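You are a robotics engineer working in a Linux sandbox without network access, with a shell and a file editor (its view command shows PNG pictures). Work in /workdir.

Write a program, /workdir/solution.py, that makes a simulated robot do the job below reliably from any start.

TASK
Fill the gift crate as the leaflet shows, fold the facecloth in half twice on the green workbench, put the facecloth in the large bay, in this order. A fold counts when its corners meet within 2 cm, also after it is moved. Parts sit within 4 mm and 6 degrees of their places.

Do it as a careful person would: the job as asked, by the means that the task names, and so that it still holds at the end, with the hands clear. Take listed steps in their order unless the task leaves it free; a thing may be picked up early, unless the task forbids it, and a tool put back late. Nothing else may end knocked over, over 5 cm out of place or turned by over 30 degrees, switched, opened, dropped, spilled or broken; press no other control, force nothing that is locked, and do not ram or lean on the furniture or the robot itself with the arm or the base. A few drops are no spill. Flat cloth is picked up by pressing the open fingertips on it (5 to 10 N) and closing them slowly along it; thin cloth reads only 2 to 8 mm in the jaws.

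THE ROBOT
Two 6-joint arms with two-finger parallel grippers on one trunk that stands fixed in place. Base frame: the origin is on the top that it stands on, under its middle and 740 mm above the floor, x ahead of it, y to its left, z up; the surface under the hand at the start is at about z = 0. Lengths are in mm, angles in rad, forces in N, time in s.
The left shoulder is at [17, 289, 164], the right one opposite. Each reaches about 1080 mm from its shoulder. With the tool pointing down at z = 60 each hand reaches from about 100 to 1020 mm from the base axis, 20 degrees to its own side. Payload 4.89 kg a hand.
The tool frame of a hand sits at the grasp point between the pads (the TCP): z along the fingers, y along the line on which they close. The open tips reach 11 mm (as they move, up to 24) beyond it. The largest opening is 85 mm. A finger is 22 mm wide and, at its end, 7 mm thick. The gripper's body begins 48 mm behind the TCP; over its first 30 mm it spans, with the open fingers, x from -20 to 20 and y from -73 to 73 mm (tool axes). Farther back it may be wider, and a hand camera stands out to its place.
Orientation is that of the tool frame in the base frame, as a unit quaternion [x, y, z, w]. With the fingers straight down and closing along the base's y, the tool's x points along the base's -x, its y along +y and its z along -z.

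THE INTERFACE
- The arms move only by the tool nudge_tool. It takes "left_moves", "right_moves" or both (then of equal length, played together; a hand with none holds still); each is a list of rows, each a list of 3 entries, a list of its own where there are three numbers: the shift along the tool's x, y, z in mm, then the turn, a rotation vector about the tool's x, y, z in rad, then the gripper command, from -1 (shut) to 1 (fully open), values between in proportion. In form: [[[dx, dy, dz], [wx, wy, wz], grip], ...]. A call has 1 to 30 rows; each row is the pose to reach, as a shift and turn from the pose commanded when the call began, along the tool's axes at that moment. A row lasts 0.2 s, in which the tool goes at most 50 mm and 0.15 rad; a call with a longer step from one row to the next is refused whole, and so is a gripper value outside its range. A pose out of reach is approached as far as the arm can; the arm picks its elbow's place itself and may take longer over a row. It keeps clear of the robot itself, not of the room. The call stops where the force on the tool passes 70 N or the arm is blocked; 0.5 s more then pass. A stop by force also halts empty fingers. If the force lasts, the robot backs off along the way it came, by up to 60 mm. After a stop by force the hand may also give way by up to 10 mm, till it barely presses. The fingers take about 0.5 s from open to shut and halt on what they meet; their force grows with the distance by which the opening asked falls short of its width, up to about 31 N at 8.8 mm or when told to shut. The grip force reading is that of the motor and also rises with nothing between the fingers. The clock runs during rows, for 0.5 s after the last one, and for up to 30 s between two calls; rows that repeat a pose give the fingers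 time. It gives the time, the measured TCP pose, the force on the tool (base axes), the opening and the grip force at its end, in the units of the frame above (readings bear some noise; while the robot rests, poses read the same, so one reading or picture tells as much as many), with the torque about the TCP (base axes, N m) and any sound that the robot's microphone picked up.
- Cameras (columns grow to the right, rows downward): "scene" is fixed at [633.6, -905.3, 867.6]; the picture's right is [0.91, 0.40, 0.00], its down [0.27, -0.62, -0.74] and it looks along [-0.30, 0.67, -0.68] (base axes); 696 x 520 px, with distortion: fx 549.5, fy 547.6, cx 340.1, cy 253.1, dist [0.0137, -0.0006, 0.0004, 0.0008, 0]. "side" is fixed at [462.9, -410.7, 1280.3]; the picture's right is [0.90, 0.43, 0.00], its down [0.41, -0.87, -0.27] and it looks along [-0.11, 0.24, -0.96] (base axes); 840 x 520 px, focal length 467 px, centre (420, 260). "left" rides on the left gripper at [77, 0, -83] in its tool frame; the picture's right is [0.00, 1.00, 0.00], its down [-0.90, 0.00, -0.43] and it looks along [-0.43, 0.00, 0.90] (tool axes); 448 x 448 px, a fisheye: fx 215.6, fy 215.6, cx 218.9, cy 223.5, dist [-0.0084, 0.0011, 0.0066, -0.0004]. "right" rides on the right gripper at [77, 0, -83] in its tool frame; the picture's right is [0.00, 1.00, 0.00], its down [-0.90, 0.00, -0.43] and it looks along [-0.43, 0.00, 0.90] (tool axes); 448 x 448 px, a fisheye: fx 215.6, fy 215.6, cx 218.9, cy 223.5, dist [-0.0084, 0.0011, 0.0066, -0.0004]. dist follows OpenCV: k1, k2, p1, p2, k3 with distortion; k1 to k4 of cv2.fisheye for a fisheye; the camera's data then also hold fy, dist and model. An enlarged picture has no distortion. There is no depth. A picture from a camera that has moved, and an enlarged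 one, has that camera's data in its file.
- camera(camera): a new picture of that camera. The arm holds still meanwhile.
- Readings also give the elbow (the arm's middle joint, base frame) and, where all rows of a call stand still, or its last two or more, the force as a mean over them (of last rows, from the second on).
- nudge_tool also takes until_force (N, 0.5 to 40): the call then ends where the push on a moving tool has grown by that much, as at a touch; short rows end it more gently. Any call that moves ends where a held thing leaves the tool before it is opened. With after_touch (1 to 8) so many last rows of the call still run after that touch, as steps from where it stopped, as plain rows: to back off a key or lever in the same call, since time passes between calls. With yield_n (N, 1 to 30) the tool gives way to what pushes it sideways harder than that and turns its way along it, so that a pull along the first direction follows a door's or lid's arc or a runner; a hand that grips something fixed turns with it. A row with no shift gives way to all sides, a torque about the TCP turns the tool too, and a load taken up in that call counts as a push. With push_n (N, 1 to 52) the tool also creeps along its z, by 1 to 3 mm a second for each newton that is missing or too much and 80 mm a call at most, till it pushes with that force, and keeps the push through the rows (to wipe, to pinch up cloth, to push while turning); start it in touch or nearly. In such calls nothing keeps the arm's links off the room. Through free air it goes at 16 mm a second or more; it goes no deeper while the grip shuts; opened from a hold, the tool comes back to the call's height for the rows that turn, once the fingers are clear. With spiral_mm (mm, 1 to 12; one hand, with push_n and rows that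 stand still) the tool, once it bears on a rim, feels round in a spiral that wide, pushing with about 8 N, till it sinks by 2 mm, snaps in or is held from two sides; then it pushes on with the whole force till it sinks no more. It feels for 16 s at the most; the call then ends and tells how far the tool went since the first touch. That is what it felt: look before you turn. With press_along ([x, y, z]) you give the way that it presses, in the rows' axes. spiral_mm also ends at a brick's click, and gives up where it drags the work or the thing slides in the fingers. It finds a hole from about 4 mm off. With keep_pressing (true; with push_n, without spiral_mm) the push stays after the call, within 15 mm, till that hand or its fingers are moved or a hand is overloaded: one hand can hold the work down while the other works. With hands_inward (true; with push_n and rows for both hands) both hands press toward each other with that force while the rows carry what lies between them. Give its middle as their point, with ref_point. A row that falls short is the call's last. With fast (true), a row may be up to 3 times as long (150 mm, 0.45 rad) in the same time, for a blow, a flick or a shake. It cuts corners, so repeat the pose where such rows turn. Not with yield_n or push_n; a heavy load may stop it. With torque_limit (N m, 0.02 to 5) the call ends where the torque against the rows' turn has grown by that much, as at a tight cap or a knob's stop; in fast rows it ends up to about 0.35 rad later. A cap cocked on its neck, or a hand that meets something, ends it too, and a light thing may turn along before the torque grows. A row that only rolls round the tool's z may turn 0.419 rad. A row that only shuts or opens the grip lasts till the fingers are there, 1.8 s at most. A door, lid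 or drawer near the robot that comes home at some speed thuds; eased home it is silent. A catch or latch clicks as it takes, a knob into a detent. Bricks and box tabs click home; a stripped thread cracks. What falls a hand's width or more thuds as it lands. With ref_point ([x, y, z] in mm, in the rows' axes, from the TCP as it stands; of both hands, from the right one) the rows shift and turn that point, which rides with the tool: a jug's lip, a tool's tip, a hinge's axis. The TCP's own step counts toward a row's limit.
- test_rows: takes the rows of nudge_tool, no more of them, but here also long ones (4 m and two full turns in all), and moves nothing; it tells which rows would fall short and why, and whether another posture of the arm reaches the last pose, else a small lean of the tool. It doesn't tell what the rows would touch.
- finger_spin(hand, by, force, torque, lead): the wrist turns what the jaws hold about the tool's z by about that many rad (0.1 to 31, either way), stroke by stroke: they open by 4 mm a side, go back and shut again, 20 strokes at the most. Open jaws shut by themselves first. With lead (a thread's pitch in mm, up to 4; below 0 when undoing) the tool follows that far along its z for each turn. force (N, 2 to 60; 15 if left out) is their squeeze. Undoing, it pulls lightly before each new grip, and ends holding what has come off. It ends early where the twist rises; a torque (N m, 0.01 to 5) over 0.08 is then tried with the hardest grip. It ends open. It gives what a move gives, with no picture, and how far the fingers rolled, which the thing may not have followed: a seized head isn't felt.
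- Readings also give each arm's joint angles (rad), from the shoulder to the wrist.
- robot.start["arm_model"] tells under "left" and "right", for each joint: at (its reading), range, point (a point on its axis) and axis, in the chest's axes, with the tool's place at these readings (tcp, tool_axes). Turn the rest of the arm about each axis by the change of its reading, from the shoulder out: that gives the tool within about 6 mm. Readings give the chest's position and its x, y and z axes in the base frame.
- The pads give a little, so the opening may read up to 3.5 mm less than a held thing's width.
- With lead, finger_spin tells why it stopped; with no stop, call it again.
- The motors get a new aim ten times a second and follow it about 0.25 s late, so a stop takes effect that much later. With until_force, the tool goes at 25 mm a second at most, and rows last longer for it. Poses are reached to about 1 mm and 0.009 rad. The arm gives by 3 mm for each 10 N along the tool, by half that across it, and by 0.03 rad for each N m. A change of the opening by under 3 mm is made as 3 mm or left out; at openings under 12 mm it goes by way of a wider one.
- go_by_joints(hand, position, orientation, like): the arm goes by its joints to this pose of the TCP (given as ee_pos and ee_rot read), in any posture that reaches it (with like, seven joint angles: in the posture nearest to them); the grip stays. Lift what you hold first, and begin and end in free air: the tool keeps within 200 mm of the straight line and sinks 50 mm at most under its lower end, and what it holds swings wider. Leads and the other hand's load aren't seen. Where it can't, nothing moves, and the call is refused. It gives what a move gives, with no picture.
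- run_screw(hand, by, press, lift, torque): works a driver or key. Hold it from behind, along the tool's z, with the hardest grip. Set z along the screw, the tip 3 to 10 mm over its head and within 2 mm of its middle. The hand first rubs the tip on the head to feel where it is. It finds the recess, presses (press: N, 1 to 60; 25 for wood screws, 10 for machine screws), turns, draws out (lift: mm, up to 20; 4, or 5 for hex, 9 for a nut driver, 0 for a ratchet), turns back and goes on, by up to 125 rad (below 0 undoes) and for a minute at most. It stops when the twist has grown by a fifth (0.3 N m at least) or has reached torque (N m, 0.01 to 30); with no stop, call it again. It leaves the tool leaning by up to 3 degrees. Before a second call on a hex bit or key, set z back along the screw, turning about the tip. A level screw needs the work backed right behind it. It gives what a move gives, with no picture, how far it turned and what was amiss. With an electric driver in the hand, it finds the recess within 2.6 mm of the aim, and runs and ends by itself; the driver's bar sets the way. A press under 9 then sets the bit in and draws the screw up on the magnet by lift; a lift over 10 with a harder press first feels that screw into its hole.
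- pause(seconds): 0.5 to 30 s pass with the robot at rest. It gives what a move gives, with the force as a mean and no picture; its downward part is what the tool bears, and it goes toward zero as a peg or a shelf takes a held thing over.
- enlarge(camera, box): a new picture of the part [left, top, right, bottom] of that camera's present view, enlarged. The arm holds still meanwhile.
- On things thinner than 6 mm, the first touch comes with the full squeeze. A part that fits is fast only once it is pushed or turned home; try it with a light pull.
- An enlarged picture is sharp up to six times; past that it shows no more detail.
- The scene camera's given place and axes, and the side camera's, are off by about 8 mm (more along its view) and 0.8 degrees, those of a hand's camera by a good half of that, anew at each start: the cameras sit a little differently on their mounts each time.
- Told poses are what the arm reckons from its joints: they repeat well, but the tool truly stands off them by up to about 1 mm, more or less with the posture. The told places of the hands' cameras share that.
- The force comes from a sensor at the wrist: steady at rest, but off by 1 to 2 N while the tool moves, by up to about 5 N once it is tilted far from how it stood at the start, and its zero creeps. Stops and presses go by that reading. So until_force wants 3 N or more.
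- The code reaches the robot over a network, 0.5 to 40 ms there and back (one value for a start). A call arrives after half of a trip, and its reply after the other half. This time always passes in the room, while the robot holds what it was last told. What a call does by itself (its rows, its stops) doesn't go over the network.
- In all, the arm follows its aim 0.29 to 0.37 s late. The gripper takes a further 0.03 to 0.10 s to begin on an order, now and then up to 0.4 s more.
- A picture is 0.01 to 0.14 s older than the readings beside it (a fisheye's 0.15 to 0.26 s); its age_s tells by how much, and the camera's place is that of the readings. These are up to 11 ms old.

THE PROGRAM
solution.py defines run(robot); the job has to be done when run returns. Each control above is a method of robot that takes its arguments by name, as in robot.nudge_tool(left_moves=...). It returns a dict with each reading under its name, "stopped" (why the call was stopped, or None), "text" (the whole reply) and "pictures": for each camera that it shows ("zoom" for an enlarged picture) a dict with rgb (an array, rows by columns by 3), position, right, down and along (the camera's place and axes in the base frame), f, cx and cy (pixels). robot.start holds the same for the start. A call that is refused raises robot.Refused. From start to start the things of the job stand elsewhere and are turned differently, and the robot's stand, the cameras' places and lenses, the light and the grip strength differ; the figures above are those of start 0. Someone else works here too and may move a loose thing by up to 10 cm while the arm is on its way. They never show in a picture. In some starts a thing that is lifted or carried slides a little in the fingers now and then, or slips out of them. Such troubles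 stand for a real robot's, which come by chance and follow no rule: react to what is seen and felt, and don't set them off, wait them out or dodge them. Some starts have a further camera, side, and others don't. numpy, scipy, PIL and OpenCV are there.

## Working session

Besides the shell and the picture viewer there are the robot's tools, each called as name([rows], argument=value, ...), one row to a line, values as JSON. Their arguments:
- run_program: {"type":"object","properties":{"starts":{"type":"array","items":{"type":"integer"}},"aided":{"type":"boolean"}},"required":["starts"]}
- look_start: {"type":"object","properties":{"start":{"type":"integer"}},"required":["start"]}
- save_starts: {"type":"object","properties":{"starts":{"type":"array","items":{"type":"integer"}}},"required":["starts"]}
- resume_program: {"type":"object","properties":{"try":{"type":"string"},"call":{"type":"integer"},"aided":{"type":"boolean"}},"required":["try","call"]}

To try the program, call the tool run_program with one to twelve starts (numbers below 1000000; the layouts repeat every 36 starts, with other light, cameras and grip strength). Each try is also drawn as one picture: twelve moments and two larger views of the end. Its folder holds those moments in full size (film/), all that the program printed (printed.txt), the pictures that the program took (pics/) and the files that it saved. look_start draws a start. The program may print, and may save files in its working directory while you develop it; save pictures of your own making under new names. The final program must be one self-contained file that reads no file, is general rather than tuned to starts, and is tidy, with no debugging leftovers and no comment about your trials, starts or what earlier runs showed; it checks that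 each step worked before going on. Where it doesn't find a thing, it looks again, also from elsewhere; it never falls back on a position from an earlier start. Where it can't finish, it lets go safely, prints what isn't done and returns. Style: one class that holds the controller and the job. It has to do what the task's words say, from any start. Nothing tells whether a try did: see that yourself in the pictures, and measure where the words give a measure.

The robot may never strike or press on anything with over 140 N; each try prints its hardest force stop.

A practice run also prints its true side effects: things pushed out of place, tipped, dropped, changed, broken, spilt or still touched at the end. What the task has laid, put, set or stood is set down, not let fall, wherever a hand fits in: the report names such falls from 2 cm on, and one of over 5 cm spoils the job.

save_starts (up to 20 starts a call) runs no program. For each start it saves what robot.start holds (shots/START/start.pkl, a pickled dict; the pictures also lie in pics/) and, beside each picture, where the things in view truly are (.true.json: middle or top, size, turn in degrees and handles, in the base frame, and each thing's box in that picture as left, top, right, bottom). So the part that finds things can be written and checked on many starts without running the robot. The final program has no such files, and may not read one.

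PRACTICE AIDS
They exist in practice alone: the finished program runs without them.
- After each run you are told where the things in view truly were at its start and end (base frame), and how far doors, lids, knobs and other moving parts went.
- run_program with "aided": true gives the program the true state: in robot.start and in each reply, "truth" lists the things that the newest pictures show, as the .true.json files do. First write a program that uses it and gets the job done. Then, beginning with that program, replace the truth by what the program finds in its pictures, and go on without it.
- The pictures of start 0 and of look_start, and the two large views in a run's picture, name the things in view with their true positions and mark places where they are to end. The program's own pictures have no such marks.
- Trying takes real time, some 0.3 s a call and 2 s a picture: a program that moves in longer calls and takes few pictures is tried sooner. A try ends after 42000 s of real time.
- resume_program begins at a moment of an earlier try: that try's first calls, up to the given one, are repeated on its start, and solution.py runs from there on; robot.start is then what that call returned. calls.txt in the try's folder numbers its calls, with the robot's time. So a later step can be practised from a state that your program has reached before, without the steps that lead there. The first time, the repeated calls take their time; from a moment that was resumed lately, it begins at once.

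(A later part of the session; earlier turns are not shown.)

```bash
cd /workdir; cat exp/state.py | cut -c1-900; cat tools/f1.py; cd tools; python3 f1.py 052 | cut -c1-200; ls ../runs | tail -3; tail -5 ../runs/052_start0/printed.txt 2>/dev/null | cut -c1-300; ls ../runs/052_start0 | head -20
```

```text
VARIANTS = [(515.0, -50.0, {}), (559.0, -109.0, {}), (563.0, -36.0, {}), (501.0, 2.0, {'reach1': 33.0, 'flap1': 45.0}), (510.0, -93.0, {}), (494.0, -37.0, {'reach1': 33.0, 'flap1': 45.0}), (562.0, -142.0, {}), (561.0, -7.0, {}), (540.0, -60.0, {'reach1': 33.0, 'flap1': 45.0}), (550.0, -95.0, {}), (556.0, -88.0, {'reach1': 33.0, 'flap1': 45.0}), (564.0, -85.0, {})]
# f1.py run : fold-1 details in the frame of the true lower hem (along near->far, out = beyond the hem)
import sys,re,json,glob,numpy as np
def arrs(l): return [np.array(json.loads(x)) for x in re.findall(r'\[\[.*?\]\]',l)]
for run in sorted(glob.glob('/workdir/runs/%s*'%sys.argv[1]),key=lambda r:int(r.split('start')[1].split('_')[0])):
    L=open(run+'/log.txt').read().split('\n')
    for i1 in [i for i,l in enumerate(L) if l.startswith('STAGE strip')]:
        i0=max(i for i,l in enumerate(L[:i1]) if l.startswith('STAGE fold1')); seg=L[i0:i1]
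        K=arrs(next(l for l in L[i1:] if l.startswith('CLOTH see')))[0].astype(float)
        k=max(range(4),key=lambda k:K[k,2]+K[(k+1)%4,2]-1000*(np.linalg.norm(K[k]-K[(k+1)%4])<200)); pairs=sorted([(k,(k-1)%4),((k+1)%4,(k+2)%4)],key=lambda p:K[p[1],0])
        B=K[[p[1] for p in pairs]]; al=(B[1]-B[0])*[1,1,0]; al/=np.linalg.norm(al); out=np.cross(al,[0,0,1]); f=lambda v:'(%d,%d)'%(round(v[:2]@al[:2]),round(v[:2]@out[:2]))
        R=[l for l in seg if l.startswith('REPORT ends')]; o=[run.split('start')[1]+':','n%d'%len(R),'idx T%d%d'%(pairs[0][0],pairs[1][0])]
        for l in R[-2:]:
            x=json.loads('['+l[12:].replace('None','null').replace(']] [',']], [')+']'); o.append('meas '+' '.join(f(np.array(e)+d-b) if d else 'None' for e,d,b in zip(x[0],x[1],B)))
        leads=[l for l in seg if l.startswith('  lead')]; v=[json.loads(x) for x in re.findall(r'\[[^\[\]]*\]',leads[-2])]; gaps=re.findall(r'\] ([0-9.]+)',leads[-2])
        o.append('| hand '+' '.join(f(np.array(h[:3])-b) for h,b in zip((v[0],v[2]),B))+' gap '+'/'.join(gaps)+' lean %.1f/%.1f'%tuple(np.hypot(*h[3:5]) for h in (v[0],v[2])))
        for l in seg:
            if l.startswith('CLOTH snap lead') or l.startswith('CLOTH snap open'): H=arrs(l)[0]; o.append(l.split()[2]+' '+' '.join(f(H[p[0]]-K[p[1]])+'z%d'%H[p[0],2] for p in pairs))
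        o.append('| T '+' '.join(f(K[t]-K[b])+'z%d'%K[t,2] for t,b in pairs)); print(*o)
0: n3 idx T10 meas (1,-5) (1,3) meas (0,-1) None | hand (16,-50) (-31,-43) gap 6.5/4.4 lean 0.1/0.0 lead (-11,-59)z25 (-9,-45)z11 open (-9,-65)z24 (-16,-56)z15 | T (-14,1)z8 (-18,13)z15
3: n3 idx T10 meas (1,-3) (6,-6) meas (1,-2) (6,-6) | hand (12,-53) (-27,-56) gap 6.8/4.4 lean 0.0/0.0 lead (-7,-68)z15 (-9,-57)z15 open (-15,-68)z17 (-14,-71)z15 | T (-17,-50)z25 (-13,-51)z14
9: n3 idx T10 meas (-2,-3) (0,-1) meas (1,-3) (0,0) | hand (12,-48) (-33,-45) gap 2.4/5.6 lean 0.0/0.0 lead (-3,-48)z27 (-10,-49)z15 open (-4,-34)z19 (-17,-37)z46 | T (-5,-31)z10 (-14,-7)z18
11: n3 idx T10 meas (2,0) (1,-2) meas (2,-1) (2,-3) | hand (13,-51) (-31,-53) gap 4.4/6.0 lean 0.0/0.0 lead (-10,-57)z20 (-11,-55)z17 open (-6,-40)z40 (-44,-51)z59 | T (-11,-18)z14 (-15,4)z14
12: n3 idx T10 meas (0,1) (2,-2) meas (1,1) (3,-3) | hand (11,-44) (-30,-48) gap 6.0/5.6 lean 0.0/0.0 lead (-14,-50)z16 (-8,-62)z14 open (-5,-31)z40 (-25,-62)z28 | T (-10,-11)z13 (-9,1)z18
17: n3 idx T10 meas (4,9) (11,-21) meas (4,10) (12,-21) | hand (12,-41) (-28,-67) gap 5.9/6.2 lean 0.0/0.0 lead (-7,-57)z12 (-8,-72)z15 open (-8,-71)z14 (-8,-65)z15 | T (-9,-62)z21 (-10,-72)z19
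19: n3 idx T10 meas (-1,-4) (-4,1) meas (-1,-1) (-3,2) | hand (11,-51) (-35,-48) gap 5.2/6.3 lean 0.0/0.0 lead (-13,-61)z17 (-13,-50)z20 open (-6,-42)z45 (-39,-48)z62 | T (-13,-10)z13 (-17,7)z10
22: n3 idx T10 meas (-1,1) (-4,3) meas (1,2) (-2,4) | hand (12,-43) (-35,-41) gap 4.5/4.5 lean 0.0/0.0 lead (-12,-52)z14 (-15,-42)z19 open (-12,-34)z39 (-34,-55)z17 | T (-16,-13)z15 (-24,18)z12
26: n3 idx T10 meas (3,-3) (-1,1) meas (2,-2) (1,2) | hand (14,-52) (-32,-50) gap 4.6/4.6 lean 0.0/0.0 lead (-11,-57)z20 (-10,-53)z16 open (-1,-41)z42 (-21,-63)z19 | T (-8,-15)z14 (-10,2)z14
29: n3 idx T10 meas (1,1) (0,-1) meas (1,2) (0,-3) | hand (11,-44) (-34,-48) gap 4.2/6.1 lean 0.0/0.0 lead (-5,-44)z43 (-14,-49)z15 open (-7,-30)z38 (-34,-52)z50 | T (-12,-15)z8 (-21,7)z14
33: n3 idx T10 meas (3,-8) (-1,3) meas (3,-1) (-2,0) | hand (14,-50) (-34,-50) gap 6.4/3.9 lean 0.0/0.0 lead (-7,-53)z17 (-12,-52)z15 open (0,-47)z43 (-31,-64)z18 | T (-11,-8)z9 (-22,10)z13
052_start33
052_start8
052_start9
calls.txt
film
film.png
hand01_ljaws.jpg
hand02_rjaws.jpg
hand03_llead.jpg
hand04_rlead.jpg
hand05_lopen.jpg
hand06_ropen.jpg
hand07_rjaws.jpg
hand08_rlead.jpg
hand09_ropen.jpg
log.txt
pics
printed.txt
solution.py
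start.pkl
state000.pkl
state003.pkl
state014.pkl
```

```bash
cd /workdir; sed -n '37,147p;267,328p' parts/35_parts.py
```

```text
    def plan_pick(self, name, hands=HANDS[::-1]):
        """The best hand, grip and opening for a loose part, and how much room they leave."""
        thing, best = self.things[name], {"room": -1000.0, "merit": -np.inf}
        for hand, grip in itertools.product(hands, self.grips(thing)):
            pose = self.grip_pose(hand, thing, grip)
            ease = (grip["merit"] - 10.0 * np.linalg.norm(pose[3:5]) - 1.5 * abs(self.twist(hand, pose))
                    - np.linalg.norm(pose[:3] - self.base(hand)) / 50.0
                    - 8.0 * sum(np.abs((pose - other) * [1, 1, 1, 100, 100, 50]).max() < 25.0 for other in self.tried))
            if np.linalg.norm(pose[3:5]) > 0.75 or ease + 43.0 < best["merit"]:
                continue
            for spare in (24.0, 12.0):
                room = min(self.clearance(hand, self.backed(pose, back), grip["width"] + spare, (name,)) for back in (0.0, 40.0, 85.0))
                merit = ease + 3.0 * min(room, 8.0) + 0.3 * min(room, 30.0) + 0.4 * spare
                if merit > best["merit"]:
                    best = dict(grip, hand=hand, pose=pose, gap=grip["width"] + spare, room=room, merit=merit)
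                if room > 8.0 or room < -100.0:
                    break
        return best

    def pick(self, kind):
        """Look closely at a loose part of this kind, take it and lift it. Gives the hand that holds it."""
        if not self.loose(kind):
            self.survey()
        if not self.loose(kind):
            raise RuntimeError(f"the {NAMES[kind]} was not found")
        name = max(self.loose(kind), key=lambda name: self.plan_pick(name)["merit"])
        self.make_room([name])
        plan, thing = self.plan_pick(name), self.things[name]
        if plan["room"] < -2.0:
            self.note(name, None)
            raise RuntimeError(f"there is no room to take the {NAMES[kind]}")
        hand = plan["hand"]
        pose = plan["pose"]
        self.tried.append(pose)
        level = 310.0 if kind == "long" else 250.0
        eyes = [np.r_[thing["place"][:2], level + rise] for rise in (0.0, 60.0)]
        views = self.look_from(hand, eyes, self.corners(thing), 35.0, [pose[5], pose[5] + 1.57, pose[5] - 1.57])
        for last in (False, True):
            if last:
                self.travel(hand, self.backed(self.grip_pose(hand, thing, plan), 85.0), gap=plan["gap"])
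                views.append(self.look(hand, self.corners(thing), 30.0))
            if views:
                thing = self.settled(thing, views, 8.0 if last else 12.0)
                if self.fit(thing, views[-1:], 4.0, SLACK_NEAR)["support"] < 0.45:
                    self.note(name, None)
                    self.survey()
                    raise RuntimeError(f"the {NAMES[kind]} is no longer where it was seen")
                self.note(name, thing)
        pose = self.grip_pose(hand, thing, plan)
        self.take(hand, thing, plan, pose)
        self.note(name, None)
        self.go(hand, self.shifted(self.pose(hand), UP * 25.0), step=8.0)
        self.go(hand, self.shifted(self.pose(hand), UP * 85.0), step=25.0)
        self.check_hold(hand)
        return hand

    def take(self, hand, thing, grip, pose):
        """Close in on a thing and shut the fingers on it."""
        self.go(hand, self.backed(pose, grip.get("depth", 34.0)), step=25.0)
        if self.corners(thing)[:, 2].max() < 35.0 and thing["kind"] in DIVIDERS:
            self.move(hand, self.backed(pose, -8.0), step=2.5, until_force=4.0)
            self.back_off(hand, 0.5)
            missed = np.linalg.norm(self.pose(hand)[:3] - pose[:3]) > 6.0
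        else:
            missed = not self.move(hand, pose, step=5.0, until_force=5.0) and np.linalg.norm(self.pose(hand)[:3] - pose[:3]) > 5.0
        if missed:
            raise RuntimeError(f"the fingers met something on their way to the {NAMES[thing['kind']]}")
        self.set_gap(hand, max(grip["width"] - 4.0, 0.0), rows=3)
        self.set_gap(hand, 0.0)
        if not grip["width"] - 4.5 < self.opening(hand) < grip["width"] + 3.0 or self.opening(hand) < 1.0:
            self.set_gap(hand, grip["gap"])
            raise RuntimeError(f"the fingers did not get the {NAMES[thing['kind']]}")
        place, axes = self.tool(hand)
        squared = self.turn(np.cross(axes.T @ thing["axes"] @ grip["axes"][:, 1], [0.0, 1.0, 0.0])) @ axes.T @ thing["axes"]
        pinch = (self.placed(thing, grip["place"]) - place) @ axes * [1.0, 0.0, 1.0]
        self.held[hand] = dict(self.thing(thing["kind"], pinch - squared @ grip["place"], squared), width=self.opening(hand))

    def back_off(self, hand, distance):
        """From a touch, back along the tool till it presses no more, and that much farther."""
        pressing = max(-np.dot(self.now[hand + "_force"], self.tool(hand)[1][:, 2]), 0.0)
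        self.move(hand, self.backed(self.pose(hand), distance + min(0.03 * pressing, 1.0)))

    def check_hold(self, hand):
        held = self.held[hand]
        if self.opening(hand) < max(held["width"] - 8.0, min(0.4 * held["width"], 1.2)):
            self.held[hand] = None
            raise RuntimeError(f"the {NAMES[held['kind']]} slipped out of the fingers")

    def carried(self, hand, pose=None):
        """The held thing in the base frame, with the tool where it is or at a pose."""
        place, axes = self.tool(hand) if pose is None else (pose[:3], self.axes(pose))
        held = self.held[hand]
        return dict(held, place=place + axes @ held["place"], axes=axes @ held["axes"])

    def note_carried(self, hand, thing):
        place, axes = self.tool(hand)
        self.held[hand].update(place=(thing["place"] - place) @ axes, axes=axes.T @ thing["axes"])

    def holding_pose(self, hand, place, axes):
        """The pose of the tool that brings its held thing to this place and these axes."""
        tool_axes = axes @ self.held[hand]["axes"].T
        return self.pose_of(hand, place - tool_axes @ self.held[hand]["place"], tool_axes)

    def let_go(self, hand, spare=14.0, back=70.0):
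        self.gap[hand] = max(self.opening(hand) - 2.0, 0.0)
        self.set_gap(hand, min(self.opening(hand) + spare, FULL_GAP), rows=3)
        self.held[hand] = None
        self.go(hand, self.backed(self.pose(hand), back), step=18.0)

    # ------------------------------------------------------------------ turning a part upright

    def seat(self, hand, step, way):
        """Line the held part up over its place, lower it to the crate's floor and let go."""
        kind, low = step[0], CRATE_RIM - CRATE_FLOOR + 4.0
        self.post_watcher(hand, step, way)
        self.travel(hand, self.seating_pose(hand, step, way, 100.0 if kind in BOTTLES else 62.0))
        self.measure_carried(hand)
        for attempt in range(4):
            for _ in range(3):
                goal = self.seating_pose(hand, step, way, low)
                self.go(hand, self.at(goal, max(goal[2] + 3.0, self.pose(hand)[2] - 5.0), goal[5], goal[3:5]), goal, step=15.0)
                if kind in BOTTLES and not attempt:
                    break
                self.go_exactly(hand, goal)
                self.measure_carried(hand)
                goal = self.seating_pose(hand, step, way, low)
                if np.abs(self.corners(self.carried(hand, goal)) - self.corners(self.carried(hand))).max() < 2.0:
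                    break
            self.go_exactly(hand, goal)
            if self.lower(hand, step, way):
                break
            self.withdraw(hand, step, way)
        else:
            raise RuntimeError(f"the {NAMES[kind]} does not go into its place")
        self.let_go(hand, 12.0, 100.0)

    def lower(self, hand, step, way):
        """Lower the part, a divider feeling for its slots; True if it reaches the crate's floor."""
        floor, across = self.seating_pose(hand, step, way)[2], self.tool(hand)[1][:, 1]
        unloaded = across @ self.now[hand + "_torque"]

        def sink(level, force, step):
            pose = self.pose(hand)
            return self.move(hand, self.at(pose, level, pose[5], pose[3:5]), step=step, until_force=force)

        for radius in (1.5, 1.5, 2.0, 2.0, 2.5, None) if step[0] in DIVIDERS else ():
            free = sink(floor + SLOT_TOP - CRATE_FLOOR - 4.5, 3.5, 1.2)
            if free and abs(across @ self.now[hand + "_torque"] - unloaded) < 0.12:
                break
            if radius is None:
                return False
            self.rub(hand, radius, 0.0 if free else 1.2, radius / 100.0 * (step[0] == "long"))
        sink(floor - 5.0, 6.0, 2.5)
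        return self.pose(hand)[2] < floor + 2.5

    def rub(self, hand, radius, press, swing):
        """Press lightly and go round, then to and fro about the vertical: what finds its slot drops in and stays."""
        pose = self.shifted(self.pose(hand), -press * UP)
        path = [self.shifted(pose, radius * min(1.0, angle / 4.0 + 0.2) * self.heading(angle)) for angle in np.linspace(0.0, 10.0, 16)]
        path += [pose + [0.0, 0.0, 0.0, 0.0, 0.0, swing * np.sin(angle)] for angle in np.linspace(0.0, 2 * np.pi, 11 if swing else 1)]
        self.move(hand, *path, pose)

    def withdraw(self, hand, step, way):
        """Set a part level that has not gone home, so that it does not jam, and lift it out."""
        self.measure_carried(hand)
        levels = np.sort(self.corners(self.carried(hand))[:, 2])
        lift = levels[3] - CRATE_FLOOR if step[0] in DIVIDERS else 0.0
        level, pose = self.seating_pose(hand, step, way, lift), self.pose(hand)
        self.go(hand, self.at(pose, max(level[2], pose[2]), pose[5], level[3:5]), step=4.0)
        pose = self.pose(hand)
        self.go(hand, self.at(pose, self.seating_pose(hand, step, way, CRATE_RIM + 5.0)[2], pose[5], pose[3:5]), step=8.0)
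        self.measure_carried(hand)
```

```bash
cd /workdir; grep -E "^CLOTH see|^END|^STAGE" runs/052_start0/log.txt | cut -c1-60 | tr '\n' ';' | cut -c1-900; echo; grep -h "^END" runs/013*/log.txt; cat tools/sum.py | head -40
```

```text
CLOTH see v15 call 34 t 82.9 [[378,186,3],[482,209,3],[506,3;STAGE spread;CLOTH see v16 call 49 t 129.5 [[451,89,3],[615,335,4],[432,4;STAGE fold1;STAGE strip;CLOTH see v23 call 78 t 193.6 [[459,152,15],[260,364,8],[271;STAGE fold2;STAGE packet;CLOTH see v26 call 99 t 241.2 [[250,360,13],[253,367,7],[264;STAGE away;STAGE bay;CLOTH see v32 call 119 t 288.8 [[480,40,17],[485,38,12],[481;END 119 288.8;

END 550 572.0
END 437 675.1
END 370 499.8
END 391 586.2
END 488 758.5
END 387 496.9
# sum.py runprefix [v] : terse cloth summary; offsets (along toward tail, across toward left/hem) of B, C, D from A
import sys,re,json,glob,itertools,numpy as np
V=len(sys.argv)>2
for run in sorted(glob.glob('/workdir/runs/%s*'%sys.argv[1]),key=lambda r:int(r.split('start')[1].split('_')[0])):
    out=[run.split('start')[1]+':']; stage=None; a=0; L=open(run+'/log.txt').read().split('\n'); pairs=order=None; hang=[]
    for i,l in enumerate(L):
        if l.startswith('LINE'): a=float(l.split()[1])
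        if l.startswith('PARAM'): out.append(re.sub(r"[{}' ]|\.0\b",'',l[6:]))
        if l.startswith('STAGE'): stage=l.split()[1]
        if l.startswith('RECT') and stage in (None,'spread','flat'): out.append(l.split()[-1])
        if l.startswith('PRINT') or 'Error' in l and not l.startswith(' ') or 'MOVED' in l or l.startswith('SOUND'): out.append('!'+l[:70])
        if l.startswith('END'): out.append('t'+l.split()[2])
        if not l.startswith('CLOTH'): continue
        K=np.array(json.loads(re.search(r'\[\[.*\]\]',l).group(0)),float); al=np.array([np.sin(a),-np.cos(a),0]); ac=-np.array([np.cos(a),np.sin(a),0])
        if l.startswith('CLOTH snap') and stage in ('fold2','away'): hang.append((stage,l.split()[2],K))
        if l.startswith('CLOTH see') and stage in ('strip','packet','bay'):
            r=L[i+1] if L[i+1].startswith('RECT') else ''; sides=re.findall(r'\[[^\[\]]*\]',r)[-1:] ; sides=' '.join('%d'%x for x in json.loads(sides[0])) if sides else ''
            if stage=='strip':
                k=max(range(4),key=lambda k:K[k,2]+K[(k+1)%4,2]-1000*(np.linalg.norm(K[k]-K[(k+1)%4])<200)); pairs=[(k,(k-1)%4),((k+1)%4,(k+2)%4)]; pairs.sort(key=lambda p:K[p[0]]@ac)
                out.append('\n   T-B '+' '.join('(%d,%d)'%((K[t]-K[b])@al,(K[t]-K[b])@ac) for t,b in pairs)+' [%s]'%sides)
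            else:
                if stage=='packet':
                    if pairs is None: o=np.argsort(K[:,2]); order=list(o)
                    else: lo,hi=sorted(pairs,key=lambda p:K[p[0],2]+K[p[1],2]); order=[lo[0],lo[1],hi[1],hi[0]]
                if order is None: order=list(np.argsort(K[:,2]))
                if stage=='packet':
                    top=[h[2] for h in hang if h[0]=='fold2' and h[2][:,2].min()>8]
                    out+=['| hang '+','.join('%d'%(H[order[0],2]-H[k,2]) for k in order[1:]) for H in top]
                D=K[order]-K[order[0]]
                out.append('| %s %s MAX %d [%s]'%(stage,' '.join('(%d,%d)'%(d@al,d@ac) for d in D[1:]),max(np.hypot(*(p-q)[:2]) for p,q in itertools.combinations(K,2)),sides))
                if V: out+=['\n      %s %s z%s'%(t,' '.join('(%d,%d)'%(d@al,d@ac) for d in (H[order]-H[order[0]])[1:]),H[order,2].astype(int)) for st,t,H in hang]+['\n   ']
                hang=[]
    print(*out)
```

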